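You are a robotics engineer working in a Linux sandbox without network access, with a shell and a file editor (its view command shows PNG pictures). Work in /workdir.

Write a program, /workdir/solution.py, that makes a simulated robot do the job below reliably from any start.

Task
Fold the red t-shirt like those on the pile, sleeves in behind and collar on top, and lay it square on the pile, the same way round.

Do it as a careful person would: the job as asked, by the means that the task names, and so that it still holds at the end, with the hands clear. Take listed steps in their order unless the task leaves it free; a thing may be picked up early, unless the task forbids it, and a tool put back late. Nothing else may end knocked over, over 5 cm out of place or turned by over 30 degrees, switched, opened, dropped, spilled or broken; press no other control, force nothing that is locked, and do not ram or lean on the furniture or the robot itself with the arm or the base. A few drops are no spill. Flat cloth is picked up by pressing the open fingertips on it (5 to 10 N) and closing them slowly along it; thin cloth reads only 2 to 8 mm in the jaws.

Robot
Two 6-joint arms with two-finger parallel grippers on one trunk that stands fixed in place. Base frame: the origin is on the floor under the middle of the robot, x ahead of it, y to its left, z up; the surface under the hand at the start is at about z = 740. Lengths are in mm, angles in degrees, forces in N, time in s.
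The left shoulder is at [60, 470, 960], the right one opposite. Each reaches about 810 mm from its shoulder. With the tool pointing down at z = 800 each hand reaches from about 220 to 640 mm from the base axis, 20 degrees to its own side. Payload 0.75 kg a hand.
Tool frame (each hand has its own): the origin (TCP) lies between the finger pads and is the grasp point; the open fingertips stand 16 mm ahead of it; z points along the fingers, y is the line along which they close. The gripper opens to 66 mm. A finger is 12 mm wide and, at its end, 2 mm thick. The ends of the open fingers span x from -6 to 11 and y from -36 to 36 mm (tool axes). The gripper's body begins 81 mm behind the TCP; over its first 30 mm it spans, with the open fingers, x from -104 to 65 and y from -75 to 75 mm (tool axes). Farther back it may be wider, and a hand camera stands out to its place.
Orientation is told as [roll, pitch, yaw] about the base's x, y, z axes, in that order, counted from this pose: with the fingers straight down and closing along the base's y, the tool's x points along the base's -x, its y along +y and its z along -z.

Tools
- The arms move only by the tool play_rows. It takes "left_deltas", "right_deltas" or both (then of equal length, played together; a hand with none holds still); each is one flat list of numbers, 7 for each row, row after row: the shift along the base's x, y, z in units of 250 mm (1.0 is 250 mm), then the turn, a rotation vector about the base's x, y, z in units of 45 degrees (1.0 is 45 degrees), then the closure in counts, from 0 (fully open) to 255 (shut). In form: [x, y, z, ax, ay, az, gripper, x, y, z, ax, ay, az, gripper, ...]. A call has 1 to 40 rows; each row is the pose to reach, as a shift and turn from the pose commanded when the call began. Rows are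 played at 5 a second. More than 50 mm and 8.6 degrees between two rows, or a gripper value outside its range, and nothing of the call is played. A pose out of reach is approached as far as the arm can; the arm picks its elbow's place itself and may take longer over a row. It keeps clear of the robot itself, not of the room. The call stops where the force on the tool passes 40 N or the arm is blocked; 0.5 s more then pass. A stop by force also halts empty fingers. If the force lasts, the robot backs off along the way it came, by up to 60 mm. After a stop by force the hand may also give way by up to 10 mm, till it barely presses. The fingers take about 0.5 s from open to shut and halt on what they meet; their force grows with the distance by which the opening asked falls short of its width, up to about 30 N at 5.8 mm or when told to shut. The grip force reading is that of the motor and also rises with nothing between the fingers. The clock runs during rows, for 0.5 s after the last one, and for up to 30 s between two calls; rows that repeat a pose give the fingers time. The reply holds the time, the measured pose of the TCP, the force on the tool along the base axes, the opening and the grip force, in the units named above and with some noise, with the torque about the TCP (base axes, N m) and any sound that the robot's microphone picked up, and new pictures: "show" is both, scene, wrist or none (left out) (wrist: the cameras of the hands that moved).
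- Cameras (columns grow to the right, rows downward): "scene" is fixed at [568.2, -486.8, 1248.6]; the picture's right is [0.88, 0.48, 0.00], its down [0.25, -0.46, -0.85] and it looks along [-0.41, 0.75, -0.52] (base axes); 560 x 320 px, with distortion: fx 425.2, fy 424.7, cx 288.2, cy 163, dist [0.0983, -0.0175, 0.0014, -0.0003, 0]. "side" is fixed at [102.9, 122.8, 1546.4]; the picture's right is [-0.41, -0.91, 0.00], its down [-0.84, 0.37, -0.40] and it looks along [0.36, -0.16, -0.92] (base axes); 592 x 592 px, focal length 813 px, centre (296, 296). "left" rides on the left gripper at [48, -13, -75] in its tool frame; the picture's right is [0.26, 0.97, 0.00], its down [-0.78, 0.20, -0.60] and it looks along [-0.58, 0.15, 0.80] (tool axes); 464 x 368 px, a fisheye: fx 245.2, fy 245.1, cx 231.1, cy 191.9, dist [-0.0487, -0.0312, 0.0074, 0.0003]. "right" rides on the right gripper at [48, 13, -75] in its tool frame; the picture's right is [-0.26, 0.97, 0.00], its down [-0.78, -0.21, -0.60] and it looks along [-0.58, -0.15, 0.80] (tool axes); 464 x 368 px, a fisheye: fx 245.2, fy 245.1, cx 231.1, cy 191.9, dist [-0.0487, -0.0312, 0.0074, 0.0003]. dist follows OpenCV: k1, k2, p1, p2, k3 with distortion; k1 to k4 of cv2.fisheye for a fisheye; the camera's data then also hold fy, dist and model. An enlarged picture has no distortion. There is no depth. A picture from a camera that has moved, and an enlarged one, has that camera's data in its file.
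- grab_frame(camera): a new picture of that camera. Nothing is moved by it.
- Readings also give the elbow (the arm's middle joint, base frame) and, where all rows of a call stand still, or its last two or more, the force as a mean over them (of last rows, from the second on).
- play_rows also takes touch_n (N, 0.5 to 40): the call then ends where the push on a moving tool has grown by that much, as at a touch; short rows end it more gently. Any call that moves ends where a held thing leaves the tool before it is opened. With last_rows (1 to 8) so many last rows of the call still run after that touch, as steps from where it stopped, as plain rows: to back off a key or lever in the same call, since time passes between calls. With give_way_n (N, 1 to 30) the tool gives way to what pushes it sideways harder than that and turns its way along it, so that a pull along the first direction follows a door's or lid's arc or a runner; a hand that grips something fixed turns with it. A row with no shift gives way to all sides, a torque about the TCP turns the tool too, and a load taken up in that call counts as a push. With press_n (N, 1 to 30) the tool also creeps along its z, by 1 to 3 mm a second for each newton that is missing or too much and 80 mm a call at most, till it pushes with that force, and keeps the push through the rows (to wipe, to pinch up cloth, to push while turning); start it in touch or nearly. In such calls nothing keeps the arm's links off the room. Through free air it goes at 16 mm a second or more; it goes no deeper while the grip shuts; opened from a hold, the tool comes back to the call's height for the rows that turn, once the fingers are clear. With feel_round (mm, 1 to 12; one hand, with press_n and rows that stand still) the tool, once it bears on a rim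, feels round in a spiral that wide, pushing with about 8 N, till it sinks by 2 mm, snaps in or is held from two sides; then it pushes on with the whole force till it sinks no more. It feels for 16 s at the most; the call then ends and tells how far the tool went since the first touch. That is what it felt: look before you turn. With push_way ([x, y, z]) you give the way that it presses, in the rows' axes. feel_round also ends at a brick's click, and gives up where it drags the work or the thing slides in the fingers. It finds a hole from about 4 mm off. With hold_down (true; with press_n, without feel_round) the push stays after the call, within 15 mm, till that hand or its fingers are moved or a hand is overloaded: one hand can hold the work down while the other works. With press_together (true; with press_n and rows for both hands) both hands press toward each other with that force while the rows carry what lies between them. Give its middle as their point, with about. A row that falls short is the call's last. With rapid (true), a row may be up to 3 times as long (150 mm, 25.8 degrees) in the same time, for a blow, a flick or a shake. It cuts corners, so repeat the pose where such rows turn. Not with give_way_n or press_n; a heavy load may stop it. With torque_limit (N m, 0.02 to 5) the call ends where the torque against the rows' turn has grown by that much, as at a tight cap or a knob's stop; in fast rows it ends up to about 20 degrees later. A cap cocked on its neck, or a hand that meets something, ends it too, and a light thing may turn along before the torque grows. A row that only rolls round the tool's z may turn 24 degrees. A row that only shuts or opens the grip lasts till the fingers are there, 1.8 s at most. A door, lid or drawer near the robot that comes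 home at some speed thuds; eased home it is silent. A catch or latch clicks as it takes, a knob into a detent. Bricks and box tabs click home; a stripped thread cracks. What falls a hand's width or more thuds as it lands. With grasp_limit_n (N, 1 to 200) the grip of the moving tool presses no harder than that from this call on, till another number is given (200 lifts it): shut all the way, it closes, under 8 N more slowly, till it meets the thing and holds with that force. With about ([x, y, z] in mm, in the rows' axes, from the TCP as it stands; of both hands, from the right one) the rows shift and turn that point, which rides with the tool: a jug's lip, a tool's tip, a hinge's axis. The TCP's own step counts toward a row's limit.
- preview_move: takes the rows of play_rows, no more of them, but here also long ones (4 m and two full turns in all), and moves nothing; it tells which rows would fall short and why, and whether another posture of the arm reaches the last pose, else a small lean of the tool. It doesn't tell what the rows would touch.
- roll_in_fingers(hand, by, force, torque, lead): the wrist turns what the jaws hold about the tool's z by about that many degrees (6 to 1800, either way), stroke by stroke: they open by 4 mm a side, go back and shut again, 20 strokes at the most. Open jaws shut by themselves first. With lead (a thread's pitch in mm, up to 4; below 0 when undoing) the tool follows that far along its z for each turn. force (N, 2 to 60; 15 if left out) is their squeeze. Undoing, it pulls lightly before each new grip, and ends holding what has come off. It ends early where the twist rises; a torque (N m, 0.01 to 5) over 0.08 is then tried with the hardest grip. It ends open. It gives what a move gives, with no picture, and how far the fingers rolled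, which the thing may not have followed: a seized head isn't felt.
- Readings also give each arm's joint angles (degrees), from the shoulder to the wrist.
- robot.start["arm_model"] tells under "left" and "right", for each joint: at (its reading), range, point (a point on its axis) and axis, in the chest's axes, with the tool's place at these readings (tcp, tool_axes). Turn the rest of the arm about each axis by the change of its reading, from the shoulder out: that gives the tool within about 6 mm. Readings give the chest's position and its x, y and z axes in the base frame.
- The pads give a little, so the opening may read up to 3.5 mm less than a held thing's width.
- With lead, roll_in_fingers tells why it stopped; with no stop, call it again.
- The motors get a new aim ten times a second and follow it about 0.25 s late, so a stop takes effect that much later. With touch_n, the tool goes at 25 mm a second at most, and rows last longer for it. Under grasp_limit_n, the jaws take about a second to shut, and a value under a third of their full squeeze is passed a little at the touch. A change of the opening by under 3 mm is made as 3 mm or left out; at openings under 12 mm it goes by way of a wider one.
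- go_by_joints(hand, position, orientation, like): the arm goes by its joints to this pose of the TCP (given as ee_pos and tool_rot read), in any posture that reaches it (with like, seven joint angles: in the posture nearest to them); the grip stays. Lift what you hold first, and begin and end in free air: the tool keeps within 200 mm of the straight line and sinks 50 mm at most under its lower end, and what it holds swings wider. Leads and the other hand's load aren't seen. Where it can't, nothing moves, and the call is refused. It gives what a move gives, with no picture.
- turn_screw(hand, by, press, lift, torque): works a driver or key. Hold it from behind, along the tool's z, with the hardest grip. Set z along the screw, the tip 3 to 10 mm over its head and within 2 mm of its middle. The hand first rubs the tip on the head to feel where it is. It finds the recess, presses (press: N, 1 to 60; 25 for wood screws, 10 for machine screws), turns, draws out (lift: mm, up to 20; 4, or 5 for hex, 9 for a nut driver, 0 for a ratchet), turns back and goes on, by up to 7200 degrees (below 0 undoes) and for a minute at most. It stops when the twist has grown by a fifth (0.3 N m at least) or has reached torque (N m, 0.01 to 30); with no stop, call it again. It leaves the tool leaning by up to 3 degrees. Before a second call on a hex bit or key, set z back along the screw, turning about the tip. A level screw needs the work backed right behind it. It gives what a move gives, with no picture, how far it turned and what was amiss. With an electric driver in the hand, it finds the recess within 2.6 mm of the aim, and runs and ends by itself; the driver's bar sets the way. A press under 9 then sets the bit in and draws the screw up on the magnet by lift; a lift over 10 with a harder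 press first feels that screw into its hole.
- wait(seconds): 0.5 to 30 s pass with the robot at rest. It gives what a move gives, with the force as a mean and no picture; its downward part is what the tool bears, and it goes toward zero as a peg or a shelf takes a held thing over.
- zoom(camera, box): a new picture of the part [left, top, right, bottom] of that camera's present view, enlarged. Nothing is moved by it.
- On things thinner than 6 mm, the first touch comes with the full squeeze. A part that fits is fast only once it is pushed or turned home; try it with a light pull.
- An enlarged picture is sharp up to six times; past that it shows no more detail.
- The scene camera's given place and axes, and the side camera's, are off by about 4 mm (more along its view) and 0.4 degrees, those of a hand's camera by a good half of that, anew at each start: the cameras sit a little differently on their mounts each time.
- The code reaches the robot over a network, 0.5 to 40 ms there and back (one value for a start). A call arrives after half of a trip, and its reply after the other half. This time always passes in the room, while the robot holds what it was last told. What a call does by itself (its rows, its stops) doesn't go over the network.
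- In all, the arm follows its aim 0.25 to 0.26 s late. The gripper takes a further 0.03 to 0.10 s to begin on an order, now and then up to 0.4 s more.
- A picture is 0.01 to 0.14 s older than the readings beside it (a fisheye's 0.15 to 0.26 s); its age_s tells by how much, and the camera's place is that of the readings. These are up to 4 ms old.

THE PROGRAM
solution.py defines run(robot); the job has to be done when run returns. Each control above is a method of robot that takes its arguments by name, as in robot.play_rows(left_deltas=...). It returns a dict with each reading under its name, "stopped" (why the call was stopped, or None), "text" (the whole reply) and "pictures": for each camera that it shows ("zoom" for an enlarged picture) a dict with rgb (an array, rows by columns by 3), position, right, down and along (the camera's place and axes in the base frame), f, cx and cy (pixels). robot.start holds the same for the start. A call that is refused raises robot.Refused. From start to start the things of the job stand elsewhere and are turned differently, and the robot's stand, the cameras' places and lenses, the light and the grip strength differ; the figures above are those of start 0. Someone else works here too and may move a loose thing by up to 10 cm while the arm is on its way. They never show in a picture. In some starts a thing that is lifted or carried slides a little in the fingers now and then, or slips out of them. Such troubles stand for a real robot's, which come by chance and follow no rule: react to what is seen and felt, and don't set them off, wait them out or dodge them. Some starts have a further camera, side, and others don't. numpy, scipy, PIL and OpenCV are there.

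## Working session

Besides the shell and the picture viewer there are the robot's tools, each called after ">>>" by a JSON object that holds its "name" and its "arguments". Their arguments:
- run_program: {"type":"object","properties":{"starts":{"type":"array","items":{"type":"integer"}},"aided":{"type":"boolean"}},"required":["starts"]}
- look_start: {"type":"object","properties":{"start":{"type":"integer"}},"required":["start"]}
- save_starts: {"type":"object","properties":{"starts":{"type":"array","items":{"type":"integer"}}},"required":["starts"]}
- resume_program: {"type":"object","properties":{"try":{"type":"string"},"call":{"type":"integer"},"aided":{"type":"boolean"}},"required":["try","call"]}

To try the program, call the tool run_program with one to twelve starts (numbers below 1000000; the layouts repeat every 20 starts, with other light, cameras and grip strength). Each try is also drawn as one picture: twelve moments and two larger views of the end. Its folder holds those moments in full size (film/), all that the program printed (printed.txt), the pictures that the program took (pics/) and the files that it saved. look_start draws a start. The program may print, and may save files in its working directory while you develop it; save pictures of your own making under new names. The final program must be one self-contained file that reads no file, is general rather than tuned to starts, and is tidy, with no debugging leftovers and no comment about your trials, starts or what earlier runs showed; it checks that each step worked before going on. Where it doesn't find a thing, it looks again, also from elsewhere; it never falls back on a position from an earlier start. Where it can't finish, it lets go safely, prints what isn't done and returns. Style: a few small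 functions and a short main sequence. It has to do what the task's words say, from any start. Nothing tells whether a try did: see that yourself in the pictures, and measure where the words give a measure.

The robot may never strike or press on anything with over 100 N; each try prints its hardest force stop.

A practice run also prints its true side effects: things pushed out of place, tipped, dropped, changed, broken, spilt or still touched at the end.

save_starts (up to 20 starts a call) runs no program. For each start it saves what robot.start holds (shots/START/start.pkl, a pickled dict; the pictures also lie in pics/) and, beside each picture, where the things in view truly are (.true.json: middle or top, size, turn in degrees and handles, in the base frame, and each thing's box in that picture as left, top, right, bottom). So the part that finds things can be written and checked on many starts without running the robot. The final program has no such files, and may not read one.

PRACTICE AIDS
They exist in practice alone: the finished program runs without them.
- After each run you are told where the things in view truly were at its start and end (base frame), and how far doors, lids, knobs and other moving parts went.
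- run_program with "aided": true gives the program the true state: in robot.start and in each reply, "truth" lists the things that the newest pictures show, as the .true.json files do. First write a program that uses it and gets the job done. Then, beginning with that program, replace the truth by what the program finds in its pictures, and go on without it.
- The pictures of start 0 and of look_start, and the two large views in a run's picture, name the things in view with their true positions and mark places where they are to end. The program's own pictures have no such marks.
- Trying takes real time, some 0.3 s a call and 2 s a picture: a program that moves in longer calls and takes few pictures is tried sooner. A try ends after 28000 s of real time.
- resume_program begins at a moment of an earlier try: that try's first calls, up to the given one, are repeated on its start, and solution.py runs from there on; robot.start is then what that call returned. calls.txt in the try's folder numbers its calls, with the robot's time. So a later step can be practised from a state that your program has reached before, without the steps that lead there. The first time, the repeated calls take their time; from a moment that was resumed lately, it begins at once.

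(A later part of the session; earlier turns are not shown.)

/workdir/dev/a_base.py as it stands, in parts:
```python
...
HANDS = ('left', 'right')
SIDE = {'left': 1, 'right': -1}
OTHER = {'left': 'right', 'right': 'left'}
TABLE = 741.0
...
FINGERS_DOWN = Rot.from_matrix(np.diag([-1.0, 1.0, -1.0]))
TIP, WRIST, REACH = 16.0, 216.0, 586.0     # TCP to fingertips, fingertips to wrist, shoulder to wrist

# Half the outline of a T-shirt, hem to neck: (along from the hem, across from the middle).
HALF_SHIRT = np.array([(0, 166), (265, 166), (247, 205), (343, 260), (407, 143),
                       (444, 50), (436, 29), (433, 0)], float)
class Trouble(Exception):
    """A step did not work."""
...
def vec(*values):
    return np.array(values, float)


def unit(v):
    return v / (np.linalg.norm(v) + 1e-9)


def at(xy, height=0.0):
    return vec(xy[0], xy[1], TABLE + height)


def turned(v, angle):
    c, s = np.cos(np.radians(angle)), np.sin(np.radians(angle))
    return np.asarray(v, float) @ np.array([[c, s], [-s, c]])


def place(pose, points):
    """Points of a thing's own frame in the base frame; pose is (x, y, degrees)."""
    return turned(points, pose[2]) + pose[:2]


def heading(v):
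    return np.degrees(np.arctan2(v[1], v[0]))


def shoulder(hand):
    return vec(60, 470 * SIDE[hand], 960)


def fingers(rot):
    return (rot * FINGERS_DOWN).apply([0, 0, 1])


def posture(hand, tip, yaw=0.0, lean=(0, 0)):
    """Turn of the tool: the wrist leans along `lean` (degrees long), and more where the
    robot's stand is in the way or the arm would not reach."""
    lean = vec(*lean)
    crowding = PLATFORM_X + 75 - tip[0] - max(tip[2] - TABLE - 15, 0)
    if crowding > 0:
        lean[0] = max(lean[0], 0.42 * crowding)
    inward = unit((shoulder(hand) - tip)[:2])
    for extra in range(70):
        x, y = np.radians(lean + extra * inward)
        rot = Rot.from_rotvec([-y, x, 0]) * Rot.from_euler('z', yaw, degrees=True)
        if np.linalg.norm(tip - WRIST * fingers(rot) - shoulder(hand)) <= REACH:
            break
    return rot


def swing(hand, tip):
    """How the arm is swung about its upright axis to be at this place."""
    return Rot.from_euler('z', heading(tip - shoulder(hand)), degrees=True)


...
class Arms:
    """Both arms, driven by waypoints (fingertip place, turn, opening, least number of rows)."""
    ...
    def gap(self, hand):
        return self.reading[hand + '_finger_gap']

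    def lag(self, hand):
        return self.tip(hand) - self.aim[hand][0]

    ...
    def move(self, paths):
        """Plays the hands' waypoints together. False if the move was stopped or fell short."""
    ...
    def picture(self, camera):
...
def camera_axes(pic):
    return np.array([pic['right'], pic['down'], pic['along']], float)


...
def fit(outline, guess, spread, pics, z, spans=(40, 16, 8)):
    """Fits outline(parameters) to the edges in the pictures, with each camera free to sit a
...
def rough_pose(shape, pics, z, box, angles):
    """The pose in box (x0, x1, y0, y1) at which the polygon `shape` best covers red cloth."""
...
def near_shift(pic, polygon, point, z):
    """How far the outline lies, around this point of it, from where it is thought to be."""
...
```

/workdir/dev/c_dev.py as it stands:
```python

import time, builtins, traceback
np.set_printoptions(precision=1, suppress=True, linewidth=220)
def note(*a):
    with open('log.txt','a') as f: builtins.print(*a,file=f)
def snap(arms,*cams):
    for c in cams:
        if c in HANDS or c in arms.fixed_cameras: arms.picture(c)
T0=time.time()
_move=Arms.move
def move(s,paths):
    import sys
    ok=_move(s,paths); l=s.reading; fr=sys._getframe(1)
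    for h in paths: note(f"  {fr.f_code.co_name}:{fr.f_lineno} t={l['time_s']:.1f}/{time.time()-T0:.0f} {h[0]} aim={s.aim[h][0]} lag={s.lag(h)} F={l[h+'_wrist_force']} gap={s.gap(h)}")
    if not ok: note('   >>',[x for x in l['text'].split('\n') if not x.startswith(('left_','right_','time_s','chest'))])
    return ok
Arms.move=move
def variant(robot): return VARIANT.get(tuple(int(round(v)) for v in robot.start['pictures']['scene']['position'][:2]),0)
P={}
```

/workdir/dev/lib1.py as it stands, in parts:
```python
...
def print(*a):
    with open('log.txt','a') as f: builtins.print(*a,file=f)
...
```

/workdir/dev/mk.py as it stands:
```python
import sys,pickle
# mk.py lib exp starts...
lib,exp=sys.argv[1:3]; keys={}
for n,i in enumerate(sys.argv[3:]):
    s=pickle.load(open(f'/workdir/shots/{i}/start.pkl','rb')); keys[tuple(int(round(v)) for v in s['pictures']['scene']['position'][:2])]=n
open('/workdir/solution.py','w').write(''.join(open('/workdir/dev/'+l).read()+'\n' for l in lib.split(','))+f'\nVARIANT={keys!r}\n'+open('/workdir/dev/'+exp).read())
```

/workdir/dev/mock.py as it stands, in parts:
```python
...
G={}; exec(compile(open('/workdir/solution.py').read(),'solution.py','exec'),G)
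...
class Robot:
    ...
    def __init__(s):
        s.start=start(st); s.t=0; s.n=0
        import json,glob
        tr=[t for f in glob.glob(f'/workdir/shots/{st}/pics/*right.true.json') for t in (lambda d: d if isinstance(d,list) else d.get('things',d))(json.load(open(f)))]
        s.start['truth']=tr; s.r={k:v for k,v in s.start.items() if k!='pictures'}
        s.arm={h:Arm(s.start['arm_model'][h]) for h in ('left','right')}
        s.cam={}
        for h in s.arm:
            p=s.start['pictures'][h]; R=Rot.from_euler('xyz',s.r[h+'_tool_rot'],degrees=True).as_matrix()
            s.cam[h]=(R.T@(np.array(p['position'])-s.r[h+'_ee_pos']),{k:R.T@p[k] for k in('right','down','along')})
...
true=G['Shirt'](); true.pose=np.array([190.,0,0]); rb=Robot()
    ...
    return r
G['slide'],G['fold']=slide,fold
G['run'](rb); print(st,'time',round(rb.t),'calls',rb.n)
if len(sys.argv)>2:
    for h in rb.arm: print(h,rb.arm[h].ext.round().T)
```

View /workdir/dev/m1.png

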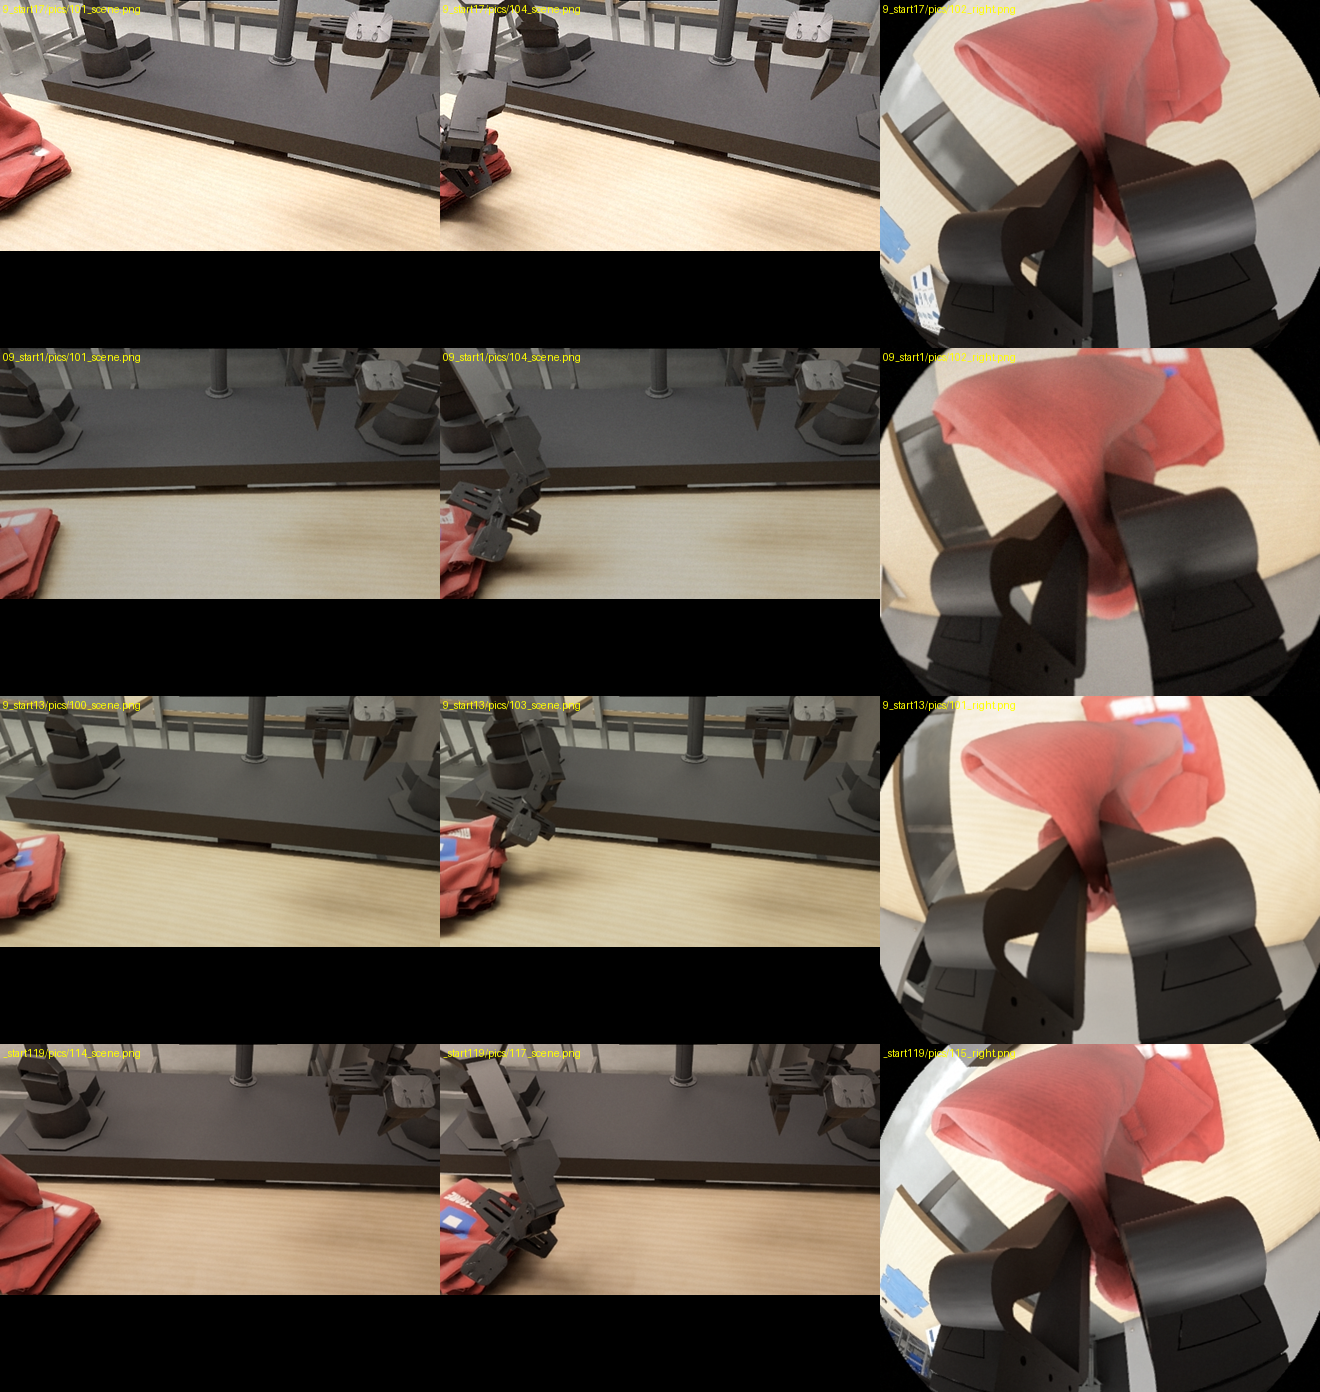

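```bash
cd /workdir/dev; cp b_act.py old_b9.py; cat > b_act.py <<'E'


# ---------------------------------------------------------------- the shirt

class Shirt:
    """The shirt's pose and, for each folded side, its half width at both ends and where it begins."""

    def __init__(self):
        self.pose = vec(200, 0, 0)
        self.sides = {}

    def shape(self, sides=None):
        halves = {h: HALF_SHIRT for h in HANDS}
        for h, (near, far, begin) in (sides or self.sides).items():
            top = np.interp(far, HALF_SHIRT[5:2:-1, 1], HALF_SHIRT[5:2:-1, 0])
            halves[h] = np.array([(begin, near), (top, far), *HALF_SHIRT[5:]])
        return np.r_[halves['right'] * (1, -1), halves['left'][-2::-1]]

    def outline(self):
        return place(self.pose, self.shape())

    def locate(self, pics):
        def sides(values):
            return dict(zip(self.sides, values[3:].reshape(-1, 3)))

        z = TABLE + 1 + 1.5 * len(self.sides)
        pose = rough_pose(self.shape(), pics, z, (280, 620, -220, 220), self.pose[2] + np.arange(-40, 41, 5))
        values, views, seen = fit(lambda v: place(v, self.shape(sides(v))),
                                  np.concatenate([pose, *self.sides.values()]),
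                                  np.r_[25, 25, 5, np.tile([20, 20, 8], len(self.sides))], pics, z)
        self.pose, self.sides = values[:3], sides(values)
        return views, seen


def survey(arms, shirt):
    arms.move({h: [(vec(300, 200 * SIDE[h], 1010), Rot.identity(), 66), (None, None, None, 2)] for h in HANDS})
    pics = [arms.picture(c) for c in (*HANDS, *arms.fixed_cameras)]
    views, seen = shirt.locate(pics)
    for pic, view in zip(pics[:2], views):
        frame = swing(pic['hand'], pic['tip'])
        change = Rot.from_matrix(camera_axes(view).T @ camera_axes(pic))
        arms.skew[pic['hand']] = frame.inv() * change * frame * arms.skew[pic['hand']]
    note('survey', shirt.pose, shirt.sides, 'seen', round(seen, 2), [np.degrees(s.as_rotvec()) for s in arms.skew.values()])
    if seen < 0.4:
        raise Trouble('shirt not found')


def must(done, what):
    if not done:
        raise Trouble(what)


def slide(arms, shirt, pose, spots, bulge=0):
    """Presses shut fingertips on the spots (hand: place on the shirt, yaw) and slides it to pose."""
    middle = np.mean([spot for spot, _ in spots.values()], axis=0)
    start, end = place(shirt.pose, middle), place(pose, middle)
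    end = end + 9 * unit(end - start)
    turn = pose[2] - shirt.pose[2]

    def waypoint(h, t, height, rows=1):
        spot, yaw = spots[h]
        spot = spot - middle + unit(spot - middle) * P['taut'] * min(1, 6 * t)
        centre = start + (end - start) * t + (0, bulge * np.sin(np.pi * t))
        tip = at(centre + turned(spot, shirt.pose[2] + turn * t), height)
        return tip, posture(h, tip, yaw + turn * t), 0, rows

    steps = np.linspace(0, 1, int(max(np.linalg.norm(end - start) / 16, abs(turn) / P['spin'], 2)) + 1)
    must(arms.move({h: [waypoint(h, 0, 110), waypoint(h, 0, 20, 3), waypoint(h, 0, -P['sdepth'], 2), (None,)]
                    + [waypoint(h, t, -P['sdepth']) for t in steps[1:]] + [(None,), waypoint(h, 1, 110, 3)] for h in spots}), 'slide')
    shirt.pose = pose


def pinch(arms, shirt, grips, z=TABLE + 1):
    """grips: hand -> dict(edge, inward, yaw, lean, gap, bite, tilt, stay). Gives where each hand's cloth lay."""
    held = {}
    for attempt in range(3):
        todo = {h: g for h, g in grips.items() if h not in held}
        edge = {h: place(shirt.pose, g['edge']) for h, g in todo.items()}
        inward = {h: turned(g['inward'], shirt.pose[2]) for h, g in todo.items()}
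        tilt = {h: g['tilt'] + (0, 3, -3)[attempt] for h, g in todo.items()}
        half = {h: min(g['gap'] + 6 * attempt, 66) / 2 for h, g in todo.items()}
        across = {h: half[h] * np.cos(np.radians(tilt[h])) for h in todo}
        rise = {h: half[h] * np.sin(np.radians(tilt[h])) for h in todo}
        bite = {h: g['bite'] + 4 * attempt for h, g in todo.items()}
        mid = {h: at(edge[h] + inward[h] * (bite[h] - across[h]), rise[h]) for h in todo}
        rot = {h: posture(h, mid[h] + np.r_[inward[h] * across[h] * g['stay'] / 2, 0], g['yaw'] + shirt.pose[2], g['lean'] - inward[h] * tilt[h]) for h, g in todo.items()}
        up = vec(0, 0, 1)
        must(arms.move({h: [(mid[h] + up * (60 if attempt else 110), rot[h], 2 * half[h]), (mid[h] + up * 36, None, None, 2), (None, None, None, 2)] for h in todo}), 'reach for pinch')
        for h in todo:
            shift = near_shift(arms.picture(h), shirt.outline(), edge[h], z)
            note('shift', h, shift)
            if shift is not None:
                mid[h] += np.r_[shift, 0]
        aim = {h: mid[h] - arms.lag(h) * (1, 1, 0) for h in todo}
        must(arms.move({h: [(aim[h] + up * 32,), (aim[h] + up * 16, None, None, 2)] for h in todo}), 'lower')
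        aim = {h: mid[h] - arms.lag(h) * (1, 1, 0) - up * (P['depth'] - (z - TABLE) / 2) for h in todo}
        shut = {h: vec(*(inward[h] * across[h] * g['stay']), -0.8 * rise[h]) for h, g in todo.items()}
        must(arms.move({h: [(aim[h], None, None, 2)] for h in todo}), 'press')
        ok = arms.move({h: [(aim[h] + shut[h], None, 0, 5), (None,)] for h in todo})
        arms.move({h: [(at(mid[h] + shut[h], 10), None, 0, 2)] for h in todo})
        for h, g in todo.items():
            note('pinch', h, attempt, arms.gap(h), {k: g[k] for k in ('gap', 'bite', 'tilt', 'stay')})
            if arms.gap(h) > 1:
                held[h] = g['edge'] + g['inward'] * bite[h]
        if len(held) == len(grips):
            return held
    raise Trouble('pinch')


def mirrored(point, a, b):
    along = unit(b - a)
    return 2 * (a + along * ((point - a) @ along)) - point


def fold(arms, shirt, grips, crease, pose):
    """Pinches two edge points, draws the shirt to pose and lays them over across the crease."""
    held = pinch(arms, shirt, grips)
    pull, over, clear = {}, {}, {}
    for h, g in grips.items():
        a, b = place(pose, held[h]), place(pose, mirrored(held[h], *crease))
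        way = unit(b - a)
        radius = np.linalg.norm(b - a) / 2
        b = b + way * g['beyond']
        yaw0 = g['yaw'] + pose[2]
        yaw1 = yaw0 + 2 * (heading(way) - heading(turned(g['inward'], pose[2])) + 180) % 720 - 360
        rows = max(np.linalg.norm(at(a) - arms.aim[h][0]) / 20, 2)
        pull[h] = [(at(a, g['carry']), posture(h, at(a, g['carry']), yaw0, g['lean']), 0, rows)]
        over[h] = []
        for t in np.linspace(0, 1, P['n'] + 1)[1:]:
            tip = at(a + (b - a) * t, radius * g['arc'] * (1 - abs(2 * t - 1) ** 1.5) + g['carry'] * (1 - t) + g['land'] * t)
            over[h].append((tip, posture(h, tip, yaw0 + (yaw1 - yaw0) * t, g['lean'] + way * g['follow'] * t)))
        out, off = at(b + way * g['sweep'], g['land'] + 10), at(b + way * g['sweep'] * (1 if g['follow'] else 0), 120)
        clear[h] = [(None, None, 22), (out, posture(h, out, yaw1, g['lean'] + way * g['follow']), 22, 3), (off, posture(h, off, yaw1, g['lean']), 22, 3)]
    must(arms.move(pull), 'pull')
    must(min(arms.gap(h) for h in grips) > 1, 'lost in pull')
    must(arms.move(over), 'over')
    note('landed', [arms.gap(h) for h in grips])
    must(arms.move(clear), 'clear')
    shirt.pose = pose


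def fold_side(arms, shirt, hand, width, grip_pose, work_pose):
    s, other = SIDE[hand], OTHER[hand]
    if hand == 'right':
        spots = {'left': (vec(325, 170), 0), 'right': (vec(70, 20), 0)}
    else:
        spots = {'right': (vec(405, -20), 0), 'left': (vec(70, -8), 0)} if P['bare'] else {'right': (vec(300, 22 - shirt.sides['right'][1]), 0), 'left': (vec(70, -8), 0)}
    slide(arms, shirt, grip_pose, spots)
    survey(arms, shirt)
    cuff = HALF_SHIRT[2:4] * (1, s)
    along = unit(cuff[1] - cuff[0])
    common = dict(lean=vec(0, 0), gap=P['gap'], bite=P['bite'], tilt=P['tilt'], stay=P['stay'], carry=10)
    grips = {hand: dict(common, edge=cuff[0] + P['s'] * (cuff[1] - cuff[0]), inward=turned(along, -90 * s), yaw=heading(along),
                        arc=P['arc1'], land=14, follow=0, beyond=P['b1'], sweep=25),
             other: dict(common, edge=vec(26, s * HALF_SHIRT[0, 1]), inward=vec(0, -s), yaw=0,
                         arc=P['arc2'], land=8, follow=P['follow'], beyond=P['b2'], sweep=20)}
    fold(arms, shirt, grips, (vec(0, s * width[0]), vec(425, s * width[1])), work_pose)
    shirt.sides[hand] = vec(*width, 0)
    survey(arms, shirt)


def turn_round(arms, shirt, angle):
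    left, right = shirt.sides['left'], shirt.sides['right']
    neck = vec(P['neckx'], 0)
    pose = vec(*(neck - turned((430, 0), angle - 180)), angle - 180)
    slide(arms, shirt, pose, {'left': (vec(P['hemspot'], right[0] - left[0]), 80), 'right': (vec(410, 0), 90 + P['ryaw'])}, 40)
    survey(arms, shirt)


def fold_collar(arms, shirt, apex):
    grips = {}
    for h in HANDS:
        s, side = -SIDE[h], shirt.sides[OTHER[h]]
        v = side[1] - P['kin']
        u = np.interp(v, HALF_SHIRT[5:2:-1, 1], HALF_SHIRT[5:2:-1, 0])
        grips[h] = dict(lean=vec(0, P['klean'] * SIDE[h]), gap=P['kgap'], bite=P['kbite'], tilt=P['ktilt'], stay=0)
        if P['kside']:
            grips[h].update(edge=vec(402, s * side[1]), inward=vec(0, -s), yaw=180 + P['kyaw'] * SIDE[h])
        else:
            grips[h].update(edge=vec(u, s * v), inward=vec(-1, 0), yaw=180 + 90 * SIDE[h])
    held = pinch(arms, shirt, grips, TABLE + 3)
    angle = shirt.pose[2] + 180
    way, high = turned((1, 0), angle), P['high']
    up, over, clear = {}, {}, {}
    for h, g in grips.items():
        yaw = g['yaw'] + shirt.pose[2]
        top = apex + turned((0, -held[h][1] + SIDE[h] * P['ktaut']), angle)
        hem = held[h][0] + 25 - high
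        end = top + way * (hem + held[h][0] - 2 * 213 + 10 + P['kb'])
        tip = at(top, high)
        up[h] = [(tip, posture(h, tip, yaw, g['lean']), 0, 12)]
        over[h] = []
        for t in np.linspace(0, 1, 13)[1:]:
            tip = at(top + (end - top) * t, P['kland'] + (high - P['kland']) * (1 - t ** P['kpow']))
            over[h].append((tip, posture(h, tip, yaw, g['lean'] + way * P['kfollow'] * t)))
        out = end + (way + turned((0, SIDE[h] * P['kout']), angle)) * P['ksweep']
        out, off = at(out, P['kland'] + 6), at(out, 120)
        clear[h] = [(None, None, 22), (out, posture(h, out, yaw, g['lean'] + way * P['kfollow']), 22, 3), (off, posture(h, off, yaw, g['lean']), 22, 3)]
    must(arms.move(up), 'up')
    snap(arms, 'side', 'scene', 'right')
    must(arms.move(over), 'over')
    note('landed', [arms.gap(h) for h in grips])
    snap(arms, 'right')
    must(arms.move(clear), 'clear')
    shirt.pose = vec(0, 0, angle)
    shirt.sides = {h: vec(shirt.sides[OTHER[h]][:2].mean(), shirt.sides[OTHER[h]][1], 213) for h in HANDS}
    survey(arms, shirt)


def tow_path(start, end, arm, count=36):
    """A path for a point of cloth that trails behind it. start, end: (x, y, heading of the trailing part)."""
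    t = np.linspace(0, 1, count + 1)[:, None]

    def follow(bends):
        path = start[:2] + (end - start)[:2] * t + t * (1 - t) * ((1 - t) * bends[:2] + t * bends[2:]) * 100
        angles, strain = [start[2]], []
        for step in np.diff(path, axis=0):
            off = np.radians((heading(step) - angles[-1] + 180) % 360 - 180)
            strain.append(off)
            angles.append(angles[-1] + np.degrees(np.sin(off) * np.linalg.norm(step) / arm))
        return path, np.array(angles), np.array(strain)

    def misses(bends):
        path, angles, strain = follow(bends)
        return np.r_[(angles[-1] - end[2]) / 2, strain ** 2 * 2, np.maximum(215 - path[:-4, 0], 0) / 10, bends / 30]

    return follow(least_squares(misses, np.zeros(4)).x)


def tow(arms, shirt, pile, top):
    h = 'right'
    left, right = shirt.sides['left'], shirt.sides['right']
    begin = (left[2] + right[2]) / 2
    centre = vec((begin + 440) / 2, (left[:2].mean() - right[:2].mean()) / 2)
    if P['gu'] == 'far':
        edge, inward = vec(np.interp(right[1], HALF_SHIRT[5:2:-1, 1], HALF_SHIRT[5:2:-1, 0]), -right[1]), turned((0, 1), 45)
    elif P['gu'] == 'near':
        edge, inward = vec(right[2], -right[0]), turned((0, 1), -45)
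    else:
        u = centre[0] + P['gu']
        edge, inward = vec(u, -np.interp(u, (begin, 425), right[:2])), vec(0, 1)
    yaw = heading(inward) - 90
    grip = dict(edge=edge, inward=inward, yaw=yaw, lean=vec(0, 0), gap=P['cgap'], bite=P['cbite'], tilt=P['ctilt'], stay=P['cstay'])
    held = pinch(arms, shirt, {h: grip}, TABLE + 6)[h]
    arms.move({'left': [(vec(330, 120, 1020), posture('left', vec(330, 120, 1020), -90, (0, 15)), 66)]})
    snap(arms, 'left', h)
    lever = held - centre
    start = vec(*arms.aim[h][0][:2], shirt.pose[2] + heading(lever))
    end = vec(*place(pile, lever), pile[2] + heading(lever))
    path, angles, strain = tow_path(start, end, np.linalg.norm(lever) + 3700 / np.linalg.norm(lever) + 15)
    note('tow', start, end, angles[-1], np.degrees(strain[::5]), path[::6].T)
    gone = np.r_[0, np.cumsum(np.linalg.norm(np.diff(path, axis=0), axis=1))]
    off = np.max(abs(turned(path - pile[:2], -pile[2])) - (115, 95), axis=1)
    low = top - TABLE + P['cland']
    entry = gone[np.argmax(off < 15)]
    heights = np.interp(gone, (0, max(entry - 170, 1), max(entry - 20, 2), entry + 20, gone[-1]), (12, 20, P['ch'], P['ch'], low))
    points = []
    for q, a, z, g in zip(path, angles, heights, gone):
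        tip = at(q, z)
        points.append((tip, posture(h, tip, yaw + a - heading(lever), turned((P['clean'] * min(1, g / 150), 0), a)), 0))
    for k, part in enumerate((points[1:17], points[17:24], points[24:31], points[31:])):
        paths = {h: part}
        if k == 0:
            tip = vec(330, -60, 1020)
            paths['left'] = [(None,)] * 15 + [(tip, posture('left', tip, -90, (0, 25)))]
        must(arms.move(paths), 'tow')
        snap(arms, 'left')
    snap(arms, h)
    way = np.r_[-turned(inward, pile[2]), 0]
    tip, up = points[-1][0], vec(0, 0, 1)
    must(arms.move({h: [(None, None, 30), (tip + way * 30 + up * 4, None, 30, 4), (tip + way * 36 + up * 110, None, 30, 3)]}), 'release')
    look_at_pile(arms, pile)
    snap(arms, 'left')


def look_at_pile(arms, pile):
    tip = vec(max(pile[0] - 70, 270), pile[1], 990)
    arms.move({'right': [(tip, posture('right', tip, pile[2], (25, 0)), 66), (None, None, None, 2)]})
    snap(arms, 'right')
E
cat > e7.py <<'E'
BASE=dict(sdepth=3,depth=6,n=14,gap=38,bite=24,tilt=4,stay=0,s=0.55,arc1=0.65,arc2=0.8,b1=-6,b2=-4,follow=15,bare=1,taut=2,spin=4,
  neckx=272,hemspot=60,ryaw=0,angle=0,apex=(262,0),
  kin=16,klean=10,kgap=40,kbite=26,ktilt=3,kside=0,kyaw=0,high=205,ktaut=2,kb=0,kland=20,kpow=1.3,kfollow=0,kout=0.3,ksweep=25,
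  gu='far',cgap=56,cbite=42,ctilt=12,cstay=0.3,ch=80,cland=14,clean=0)
VAR=[dict(),
 dict(ch=115,kside=1,bare=0,clean=30),
 dict(gu=0,cgap=46,cbite=34,kfollow=25,taut=5),
 dict(gu=0,cgap=46,cbite=34,ch=140,kpow=1.8,spin=6,clean=30),
 dict(gu=50,cgap=46,cbite=34,ch=100,kgap=34,kbite=20,hemspot=110),
 dict(gu=-55,cgap=46,cbite=34,ch=100,kside=1,kfollow=25,apex=(330,0)),
 dict(gu='near',apex=(370,0),angle=15,high=190,sdepth=1),
 dict(gu=-92,cgap=46,cbite=34,ch=110,apex=(370,0),angle=15,kland=30,clean=30),
 dict(gu=72,cgap=46,cbite=34,kfollow=25,ksweep=40),
 dict(gu=-40,cgap=46,cbite=34,apex=(300,0),kgap=50,kbite=36,bare=0),
 dict(gu=30,cgap=46,cbite=34,ch=120,kside=1,kgap=34,kbite=20),
 dict(ch=230,kpow=1.0,kland=12,taut=0)]
def run(robot):
    P.update(BASE); P.update(VAR[variant(robot)]); note(VAR[variant(robot)])
    t=max((t for t in robot.start['truth'] if t['name'].startswith('folded')),key=lambda t:t['centre'][2]); pile=vec(*t['centre'][:2],t['yaw']+90)
    arms,shirt=Arms(robot),Shirt()
    try:
        survey(arms,shirt)
        look_at_pile(arms,pile)
        fold_side(arms,shirt,'right',(91,91),vec(228,106,0),vec(205,0,0))
        r=shirt.sides['right']; w=np.clip(182-r[:2],84,100)
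        fold_side(arms,shirt,'left',w,vec(230,-106,0),vec(205,0,0))
        turn_round(arms,shirt,P['angle'])
        fold_collar(arms,shirt,vec(*P['apex']))
        tow(arms,shirt,pile,802)
    except Trouble as e: note('ABORT',e); print('ABORT',e)
    except Exception: note(traceback.format_exc()); print('CRASH')
E
python3 - <<'E'
s=open('/workdir/dev/mock.py').read()
s=s.replace("G['slide'],G['fold']=slide,fold","""G['slide'],G['fold']=slide,fold
_sv=G['survey']
def survey(arms,shirt):
    if shirt.sides and shirt.sides['right'][2]>100 and true.sides['right'][2]<100:
        true.sides={h:v.copy() for h,v in shirt.sides.items()}; a=shirt.pose[2]; true.pose=np.r_[np.array(G['P']['apex'])+G['turned']((25-213,0),a),a]
    return _sv(arms,shirt)
G['survey']=survey""")
s=s.replace("f'/workdir/shots/{st}/pics/*right.true.json'","f'/workdir/shots/{st}/pics/*.true.json'")
open('/workdir/dev/mock.py','w').write(s)
E
cd /workdir; python3 dev/mk.py a_base.py,b_act.py,c_dev.py e7.py 19 59 119 139 39 1 11 13 17 29 24 14; cd dev; for s in 19 59 119 1 11 13 17 24 14; do python3 mock.py $s; grep -A3 -E "^tow|Trace|ABORT" /tmp/mock/log.txt | grep -v "  tow:" | cut -c1-250; done
```

```text
LIMIT slide 374 right [608.  -7. 761.] ([1], array([ 40.,  69.,   0.,  42.,   0.,  27., -50.]), 0)
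LIMIT slide 374 left [635.  63. 751.] ([1], array([ 35.,  69.,   0.,  42.,   0.,  31., -48.]), 0)
19 time 115 calls 97
tow [485.2 -75.5 -40.7] [ 423.7 -516.9  -58.8] -63.49829779797447 [-55.7 -49.7 -41.  -27.5  -7.2  29.7  52.1  37.2] [[ 485.2  452.9  392.   330.5  296.5  318.2  423.7]
 [ -75.5 -178.7 -253.8 -313.1 -368.6 -432.5 -516.9]]
LIMIT slide 374 right [607.  -6. 761.] ([1], array([ 40.,  69.,   0.,  42.,   0.,  27., -50.]), 0)
LIMIT slide 374 left [635.  63. 751.] ([1], array([ 35.,  69.,   0.,  42.,   0.,  31., -49.]), 0)
59 time 113 calls 97
tow [484.7 -75.9 -40.7] [ 423.4 -516.2  -58.7] -63.4270183989964 [-55.7 -49.7 -41.  -27.5  -7.1  29.7  52.1  37.2] [[ 484.7  452.4  391.6  330.2  296.4  318.1  423.4]
 [ -75.9 -178.7 -253.7 -312.9 -368.3 -432.1 -516.2]]
LIMIT slide 374 right [607.  -7. 761.] ([1], array([ 40.,  69.,   0.,  42.,   0.,  28., -50.]), 0)
LIMIT slide 374 left [638.  65. 751.] ([1], array([ 35.,  69.,   0.,  41.,   0.,  32., -49.]), 0)
119 time 115 calls 97
tow [400.  -71.9 -89.9] [ 356.3 -489.5 -108. ] -107.85069252729737 [  6.4  10.7   6.9   0.2  -6.7 -12.1 -15.  -14.9] [[ 400.   407.9  419.8  428.2  425.4  404.   356.3]
 [ -71.9 -113.7 -166.5 -230.5 -305.6 -392.  -489.5]]
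LIMIT slide 374 right [606.  -7. 750.] ([1], array([ 40.,  70.,   0.,  41.,   0.,  27., -50.]), 0)
LIMIT slide 374 left [635.  65. 751.] ([1], array([ 35.,  69.,   0.,  41.,  -0.,  33., -48.]), 0)
1 time 113 calls 97
tow [ 413.9  -73.  -133.5] [ 326.3 -506.4 -128.6] -126.79102239349734 [ 37.7  32.3  26.5  16.4  -0.6 -23.4 -35.3 -28.4] [[ 413.9  415.8  436.4  456.7  457.8  420.6  326.3]
 [ -73.  -170.1 -249.8 -317.8 -379.6 -440.6 -506.4]]
LIMIT slide 374 right [607.  -6. 762.] ([1], array([ 40.,  69.,   0.,  42.,   0.,  27., -50.]), 0)
LIMIT fold_collar 510 right [636. -22. 778.] ([1], array([36., 69.,  0., 42., 23., 23., 93.]), 0)
11 time 115 calls 97
tow [ 426.9  -59.9 -128.8] [ 356.8 -533.6 -116.8] -115.76010842045507 [ 34.2  25.   21.3  15.1   1.4 -17.1 -26.5 -22.3] [[ 426.9  426.2  441.   456.4  457.4  429.2  356.8]
 [ -59.9 -177.4 -262.1 -327.2 -385.5 -450.  -533.6]]
LIMIT slide 374 right [607.  -7. 761.] ([1], array([ 40.,  69.,   0.,  42.,  -0.,  28., -50.]), 0)
13 time 115 calls 97
tow [ 432.8  -57.5 -133.2] [ 326.7 -538.6 -123.2] -122.0443178122143 [ 35.   26.9  22.7  15.4   0.7 -18.9 -28.9 -24. ] [[ 432.8  426.4  438.9  452.7  450.3  414.1  326.7]
 [ -57.5 -173.5 -261.4 -331.6 -394.3 -459.9 -538.6]]
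LIMIT slide 374 right [607.  -7. 750.] ([1], array([ 40.,  70.,   0.,  42.,  -0.,  25., -50.]), 0)
LIMIT slide 374 left [635.  65. 751.] ([1], array([ 35.,  69.,   0.,  41.,  -0.,  33., -48.]), 0)
17 time 115 calls 97
tow [469.4 -72.2 -38.5] [ 514.1 -537.8  -55.5] -57.94653228266873 [-46.6 -37.2 -31.5 -22.1  -4.5  23.7  39.5  30.6] [[ 469.4  463.9  433.3  400.1  387.3  417.7  514.1]
 [ -72.2 -185.6 -271.5 -339.7 -400.3 -463.  -537.8]]
LIMIT slide 374 right [608.  -7. 761.] ([1], array([ 40.,  69.,   0.,  42.,   0.,  27., -50.]), 0)
LIMIT slide 374 left [635.  65. 751.] ([1], array([ 35.,  69.,   0.,  41.,   0.,  33., -49.]), 0)
24 time 112 calls 97
tow [433.4 -72.3 -62.5] [ 390.5 -487.2  -89.6] -89.84573213123055 [-30.4 -16.  -13.5 -13.6  -9.4   2.6  12.7  13.9] [[ 433.4  422.4  406.7  391.   380.   378.2  390.5]
 [ -72.3 -202.7 -283.6 -333.7 -371.7 -416.6 -487.2]]
LIMIT slide 374 right [606.  -7. 750.] ([1], array([ 40.,  70.,   0.,  41.,  -0.,  27., -50.]), 0)
LIMIT slide 374 left [633.  63. 751.] ([1], array([ 35.,  69.,   0.,  41.,  -0.,  33., -49.]), 0)
14 time 116 calls 97
tow [484.5 -76.  -40.7] [ 482.8 -486.1  -64.6] -67.92603875932716 [-53.4 -37.8 -31.9 -24.8  -7.4  23.2  38.4  30.5] [[ 484.5  465.2  432.7  402.5  390.3  411.9  482.8]
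 [ -76.  -189.7 -265.6 -318.4 -362.9 -413.9 -486.1]]
```

```bash
cd /workdir/dev; python3 - <<'E'
s=open('a_base.py').read()
s=s.replace("""TIP, WRIST, REACH = 16.0, 216.0, 586.0     # TCP to fingertips, fingertips to wrist, shoulder to wrist
""","""TIP, WRIST, FOREARM = 16.0, 216.0, 298.0   # TCP to fingertips, fingertips to wrist, wrist to elbow
""")
s=s.replace("""        if np.linalg.norm(tip - WRIST * fingers(rot) - shoulder(hand)) <= REACH:
            break
""","""        out, up = np.split(tip - WRIST * fingers(rot) - shoulder(hand), [2])
        out = np.linalg.norm(out)
        if out < 400 or np.hypot(out, up) < 588 and (up > 60 or np.hypot(out - 299, up - 60) < FOREARM):
            break
""")
open('a_base.py','w').write(s)
s=open('b_act.py').read()
s=s.replace("neck = vec(P['neckx'], 0)","neck = vec(*P['neck'])")
open('b_act.py','w').write(s)
s=open('e7.py').read()
s=s.replace("neckx=272","neck=(272,0)")
s=s.replace("VAR=[dict(),\n dict(ch=115,","CW=dict(angle=-32,neck=(315,110),apex=(265,70),ryaw=30); CCW=dict(angle=32,neck=(315,-90),apex=(350,-70))\nVAR=[dict(CW),\n dict(CW,ch=115,")
s=s.replace("dict(gu='near',apex=(370,0),angle=15,","dict(CCW,gu='near',").replace("dict(gu=-92,cgap=46,cbite=34,ch=110,apex=(370,0),angle=15,","dict(CCW,gu=-92,cgap=46,cbite=34,ch=110,")
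s=s.replace("dict(gu=72,","dict(CW,gu=72,").replace("dict(ch=230,","dict(CW,ch=230,").replace("dict(gu=50,","dict(CW,gu=50,").replace("dict(gu=30,","dict(CW,gu=30,")
s=s.replace("dict(gu=-55,cgap=46,cbite=34,ch=100,kside=1,kfollow=25,apex=(330,0))","dict(CCW,gu=-55,cgap=46,cbite=34,ch=100,kside=1,kfollow=25)")
open('e7.py','w').write(s)
E
cd /workdir; python3 dev/mk.py a_base.py,b_act.py,c_dev.py e7.py 19 59 119 139 39 1 11 13 17 29 24 14; cd dev; for s in 19 59 119 139 39 1 11 13 17 29 24 14; do python3 mock.py $s; grep -E "^tow|Trace|ABORT" /tmp/mock/log.txt | cut -c1-130; done
```

```text
LIMIT slide 376 left [645.  48. 744.] ([1], array([ 36.,  70.,   0.,  59.,  -0., -18., -59.]), 0)
LIMIT slide 376 left [627. -79. 857.] ([1], array([ 44.,  77.,   0.,  22.,   0.,  13., -88.]), 0)
LIMIT pinch 396 right [278.  29. 878.] ([6], array([ 66.,  37.,   0.,  70.,   2.,  64., 179.]), 0)
LIMIT pinch 403 right [277.  44. 790.] ([6], array([ 67.,  47.,   0.,  70.,   1.,  54., 188.]), 0)
LIMIT pinch 406 right [277.  44. 764.] ([6], array([ 67.,  49.,   0.,  70.,   1.,  51., 188.]), 0)
LIMIT pinch 407 right [277.  44. 753.] ([6], array([ 67.,  51.,   0.,  70.,   2.,  50., 188.]), 0)
LIMIT pinch 408 right [277.  44. 760.] ([6], array([ 67.,  50.,   0.,  70.,   1.,  51., 188.]), 0)
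LIMIT fold_collar 507 right [272.  41. 783.] ([6], array([ 67.,  46.,   0.,  72.,   2.,  52., 188.]), 0)
LIMIT fold_collar 509 right [240.  -8. 954.] ([6], array([ 67.,  23.,   0.,  80.,   4.,  68., 188.]), 0)
19 time 121 calls 98
tow [ 413.9 -112.3  -72.9] [ 423.7 -517.   -58.8] -61.07134881570616 [-31.2 -33.8 -25.9 -12.6   5.7  27.7  39.3  32.5] [[ 413.9  3
LIMIT slide 376 left [645.  46. 744.] ([1], array([ 36.,  70.,   0.,  59.,  -0., -18., -60.]), 0)
LIMIT slide 376 left [628. -77. 819.] ([1], array([ 44.,  85.,   0.,  13.,   0.,  14., -88.]), 0)
59 time 117 calls 98
tow [ 413.4 -112.2  -72.6] [ 423.5 -516.1  -58.6] -60.90770966290219 [-31.4 -33.9 -26.  -12.7   5.6  27.7  39.4  32.5] [[ 413.4  3
LIMIT slide 376 left [640.  43. 745.] ([1], array([ 36.,  69.,   0.,  58.,   1., -11., -55.]), 0)
119 time 116 calls 97
tow [400.  -71.9 -89.9] [ 356.3 -489.5 -108. ] -107.85069255400701 [  6.4  10.7   6.9   0.2  -6.7 -12.1 -15.  -14.9] [[ 400.   407
LIMIT slide 376 left [638.  39. 745.] ([1], array([ 37.,  69.,   0.,  57.,   1.,  -8., -56.]), 0)
139 time 114 calls 97
tow [402.8 -72.1 -90.1] [ 356.2 -489.7 -108. ] -107.86419463858023 [  6.2  10.2   6.4  -0.1  -6.7 -11.8 -14.5 -14.5] [[ 402.8  410
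LIMIT slide 376 left [583. -21. 744.] ([1], array([ 43.,  70.,   0.,  61.,   0., -19., -81.]), 0)
LIMIT pinch 396 right [274.  29. 878.] ([6], array([ 66.,  37.,   0.,  71.,   2.,  64., 180.]), 0)
LIMIT pinch 403 right [274.  45. 790.] ([6], array([ 67.,  47.,   0.,  70.,   1.,  54., 188.]), 0)
LIMIT pinch 406 right [274.  45. 763.] ([6], array([ 67.,  49.,   0.,  71.,   1.,  51., 188.]), 0)
LIMIT pinch 407 right [274.  45. 753.] ([6], array([ 67.,  50.,   0.,  71.,   1.,  50., 188.]), 0)
LIMIT pinch 408 right [274.  45. 760.] ([6], array([ 67.,  50.,   0.,  71.,   1.,  51., 188.]), 0)
LIMIT fold_collar 507 right [270.  42. 783.] ([6], array([ 67.,  46.,   0.,  72.,   2.,  52., 188.]), 0)
LIMIT fold_collar 509 right [241.  -8. 954.] ([6], array([ 67.,  22.,   0.,  80.,   4.,  68., 187.]), 0)
39 time 120 calls 97
tow [383.7 -89.6 -80.9] [ 403.7 -505.3  -67.1] -67.82171913344374 [-19.3 -21.6 -16.5  -6.6   6.4  19.1  25.7  23.2] [[ 383.7  365.
1 time 111 calls 97
tow [ 459.2  -86.7 -101.6] [ 326.3 -506.5 -128.5] -127.98949148205652 [  9.8  18.5  12.5   2.3  -8.8 -18.8 -24.3 -22.7] [[ 459.2  
LIMIT pinch 396 left [276.  -8. 878.] ([6], array([ 65.,  33.,   0.,  77.,   2.,  61., 178.]), 0)
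LIMIT pinch 403 left [276. -23. 790.] ([6], array([ 66.,  43.,   0.,  77.,   2.,  50., 187.]), 0)
LIMIT pinch 406 left [276. -23. 764.] ([6], array([ 66.,  46.,   0.,  78.,   2.,  47., 187.]), 0)
LIMIT pinch 407 left [276. -23. 753.] ([6], array([ 66.,  47.,   0.,  78.,   2.,  46., 187.]), 0)
LIMIT pinch 408 left [276. -23. 760.] ([6], array([ 66.,  46.,   0.,  78.,   2.,  47., 187.]), 0)
LIMIT fold_collar 507 left [279. -21. 782.] ([6], array([ 65.,  44.,   0.,  78.,   2.,  49., 186.]), 0)
LIMIT fold_collar 509 left [325.   9. 940.] ([6], array([ 58.,  31.,   0.,  69.,   6.,  71., 179.]), 0)
11 time 115 calls 97
tow [ 421.6 -110.8 -112. ] [ 356.4 -533.3 -117. ] -116.07677528926331 [ 24.6  22.9  18.4   9.4  -4.4 -18.9 -26.  -23.1] [[ 421.6  
LIMIT pinch 396 left [277.  -9. 878.] ([6], array([ 65.,  33.,   0.,  77.,   2.,  61., 178.]), 0)
LIMIT pinch 403 left [276. -23. 790.] ([6], array([ 66.,  43.,   0.,  77.,   2.,  51., 187.]), 0)
LIMIT pinch 406 left [276. -23. 764.] ([6], array([ 66.,  46.,   0.,  78.,   2.,  48., 187.]), 0)
LIMIT pinch 407 left [276. -23. 753.] ([6], array([ 66.,  47.,   0.,  78.,   2.,  46., 187.]), 0)
LIMIT pinch 408 left [276. -23. 760.] ([6], array([ 66.,  46.,   0.,  78.,   2.,  47., 187.]), 0)
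LIMIT fold_collar 507 left [279. -21. 783.] ([6], array([ 65.,  44.,   0.,  78.,   2.,  50., 186.]), 0)
LIMIT fold_collar 509 left [324.   9. 955.] ([6], array([ 58.,  30.,   0.,  67.,   6.,  74., 179.]), 0)
13 time 114 calls 97
tow [ 426.7 -106.9 -115.9] [ 326.9 -538.9 -123. ] -122.0063439330788 [ 24.9  24.1  19.2   9.5  -4.9 -20.  -27.6 -24.3] [[ 426.7  4
LIMIT slide 376 left [645.  49. 744.] ([1], array([ 36.,  70.,   0.,  59.,   0., -19., -60.]), 0)
LIMIT slide 376 left [628. -77. 857.] ([1], array([ 44.,  76.,   0.,  23.,  -0.,  12., -88.]), 0)
LIMIT pinch 396 right [277.  28. 878.] ([6], array([ 66.,  37.,   0.,  71.,   2.,  64., 179.]), 0)
LIMIT pinch 403 right [276.  44. 790.] ([6], array([ 67.,  47.,   0.,  70.,   1.,  54., 188.]), 0)
LIMIT pinch 406 right [276.  44. 764.] ([6], array([ 67.,  49.,   0.,  70.,   1.,  51., 188.]), 0)
LIMIT pinch 407 right [276.  44. 753.] ([6], array([ 67.,  51.,   0.,  70.,   1.,  50., 188.]), 0)
LIMIT pinch 408 right [276.  44. 760.] ([6], array([ 67.,  50.,   0.,  70.,   1.,  51., 188.]), 0)
LIMIT fold_collar 507 right [272.  41. 783.] ([6], array([ 67.,  46.,   0.,  72.,   2.,  52., 188.]), 0)
LIMIT fold_collar 509 right [241.  -8. 954.] ([6], array([ 66.,  22.,   0.,  80.,   7.,  68., 186.]), 0)
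17 time 121 calls 98
tow [ 402.8 -101.1  -70.5] [ 514.  -538.2  -55.7] -56.35017412241948 [-18.  -20.7 -15.6  -5.9   6.6  18.6  24.8  22.5] [[ 402.8  3
LIMIT slide 376 left [638.  38. 744.] ([1], array([ 37.,  70.,   0.,  59.,  -0., -18., -55.]), 0)
29 time 115 calls 97
tow [ 398.   -72.2 -124.9] [ 319.4 -508.2 -108.9] -108.66880274516963 [ 24.   14.9  13.   11.1   4.1  -7.1 -14.2 -13.5] [[ 398.   
LIMIT slide 376 left [646.  48. 744.] ([1], array([ 36.,  70.,   0.,  59.,  -0., -18., -60.]), 0)
LIMIT slide 376 left [628. -75. 819.] ([1], array([ 44.,  88.,   0.,   6.,   0.,  17., -88.]), 0)
LIMIT survey 344 left [609. -61. 866.] ([1, 3], array([ 45.,  97.,   0., -22.,  -9.,  39., -74.]), 0)
LIMIT pinch 396 left [ 312.  196. 1003.] ([1, 3, 5], array([ 47.,  88.,   0., -76.,   5., 166.,  47.]), 0)
LIMIT pinch 403 left [385. 174. 789.] ([1, 3, 5], array([ 37., 121.,   0., -82.,  15., 133.,  16.]), 0)
LIMIT pinch 406 left [385. 174. 763.] ([1, 3, 5], array([ 37., 125.,   0., -82.,  14., 130.,  15.]), 0)
LIMIT pinch 407 left [385. 174. 753.] ([1, 3, 5], array([ 37., 127.,   0., -82.,  14., 128.,  15.]), 0)
LIMIT pinch 408 left [385. 174. 759.] ([1, 3, 5], array([ 37., 126.,   0., -82.,  14., 129.,  15.]), 0)
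LIMIT fold_collar 507 left [378. 171. 783.] ([1, 3, 5], array([ 38., 123.,   0., -83.,  14., 133.,  17.]), 0)
LIMIT fold_collar 509 left [319. 126. 954.] ([1, 3, 5], array([ 50.,  96.,   0., -74.,  13., 150.,  30.]), 0)
LIMIT fold_collar 512 left [481.  25. 777.] ([1, 3], array([ 44.,  92.,   0., -17.,   7.,  99.,  14.]), 0)
LIMIT survey 344 left [475.  46. 898.] ([1, 3], array([ 44.,  87.,   0., -34.,   6., 112.,  19.]), 0)
LIMIT tow 553 left [ 302.  194. 1027.] ([1, 3, 5], array([ 49.,  84.,   0., -73.,   0., 167.,  41.]), 0)
LIMIT tow 574 left [ 330.  124. 1035.] ([1, 3, 5], array([ 47.,  82.,   0., -63.,  20., 149., -24.]), 0)
24 time 117 calls 98
tow [371.6 -82.3 -94.9] [ 390.2 -487.7  -89.8] -89.80984973913097 [ 6.2  6.   5.2  3.6  1.5 -0.9 -3.5 -5.9] [[ 371.6  374.8  380.7
LIMIT slide 376 left [643.  47. 744.] ([1], array([ 36.,  70.,   0.,  59.,   0., -18., -60.]), 0)
LIMIT slide 376 left [626. -76. 819.] ([1], array([ 44.,  81.,   0.,  21.,  -1.,  10., -88.]), 0)
LIMIT pinch 396 right [276.  28. 878.] ([6], array([ 66.,  37.,   0.,  71.,   2.,  64., 179.]), 0)
LIMIT pinch 403 right [276.  44. 790.] ([6], array([ 67.,  46.,   0.,  71.,   1.,  54., 188.]), 0)
LIMIT pinch 406 right [276.  44. 764.] ([6], array([ 67.,  49.,   0.,  71.,   1.,  51., 188.]), 0)
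LIMIT pinch 407 right [276.  44. 753.] ([6], array([ 67.,  50.,   0.,  71.,   1.,  50., 188.]), 0)
LIMIT pinch 408 right [276.  44. 760.] ([6], array([ 67.,  50.,   0.,  71.,   1.,  50., 188.]), 0)
LIMIT fold_collar 507 right [272.  40. 783.] ([6], array([ 67.,  46.,   0.,  73.,   2.,  52., 188.]), 0)
LIMIT fold_collar 509 right [240.  -8. 946.] ([6], array([ 67.,  23.,   0.,  81.,   4.,  67., 188.]), 0)
14 time 121 calls 98
tow [ 413.8 -112.1  -72.5] [ 483.  -485.6  -64.4] -65.13339285054744 [-19.8 -20.  -16.1  -7.3   5.1  17.2  23.3  21.5] [[ 413.8  4
```

```bash
cd /workdir/dev; python3 - <<'E'
s=open('b_act.py').read()
s=s.replace("yaw=180 + 90 * SIDE[h])","yaw=np.clip(shirt.pose[2] + 180 + 90 * SIDE[h], -103, 103) - shirt.pose[2])")
open('b_act.py','w').write(s)
s=open('e7.py').read()
s=s.replace("ryaw=30)","ryaw=30,hemspot=175)").replace("hemspot=60","hemspot=110").replace("kbite=20,hemspot=110","kbite=20")
open('e7.py','w').write(s)
E
cd /workdir; python3 dev/mk.py a_base.py,b_act.py,c_dev.py e7.py 19 59 119 139 39 1 11 13 17 29 24 14; cd dev; for s in 19 59 119 139 39 1 11 13 17 29 24 14; do python3 mock.py $s | head -4; grep -E "Trace|ABORT" /tmp/mock/log.txt | cut -c1-130; done
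```

```text
19 time 118 calls 97
59 time 116 calls 97
119 time 115 calls 97
139 time 113 calls 97
39 time 118 calls 97
1 time 111 calls 97
11 time 113 calls 97
13 time 113 calls 97
17 time 119 calls 97
29 time 114 calls 97
24 time 115 calls 97
14 time 118 calls 97
```

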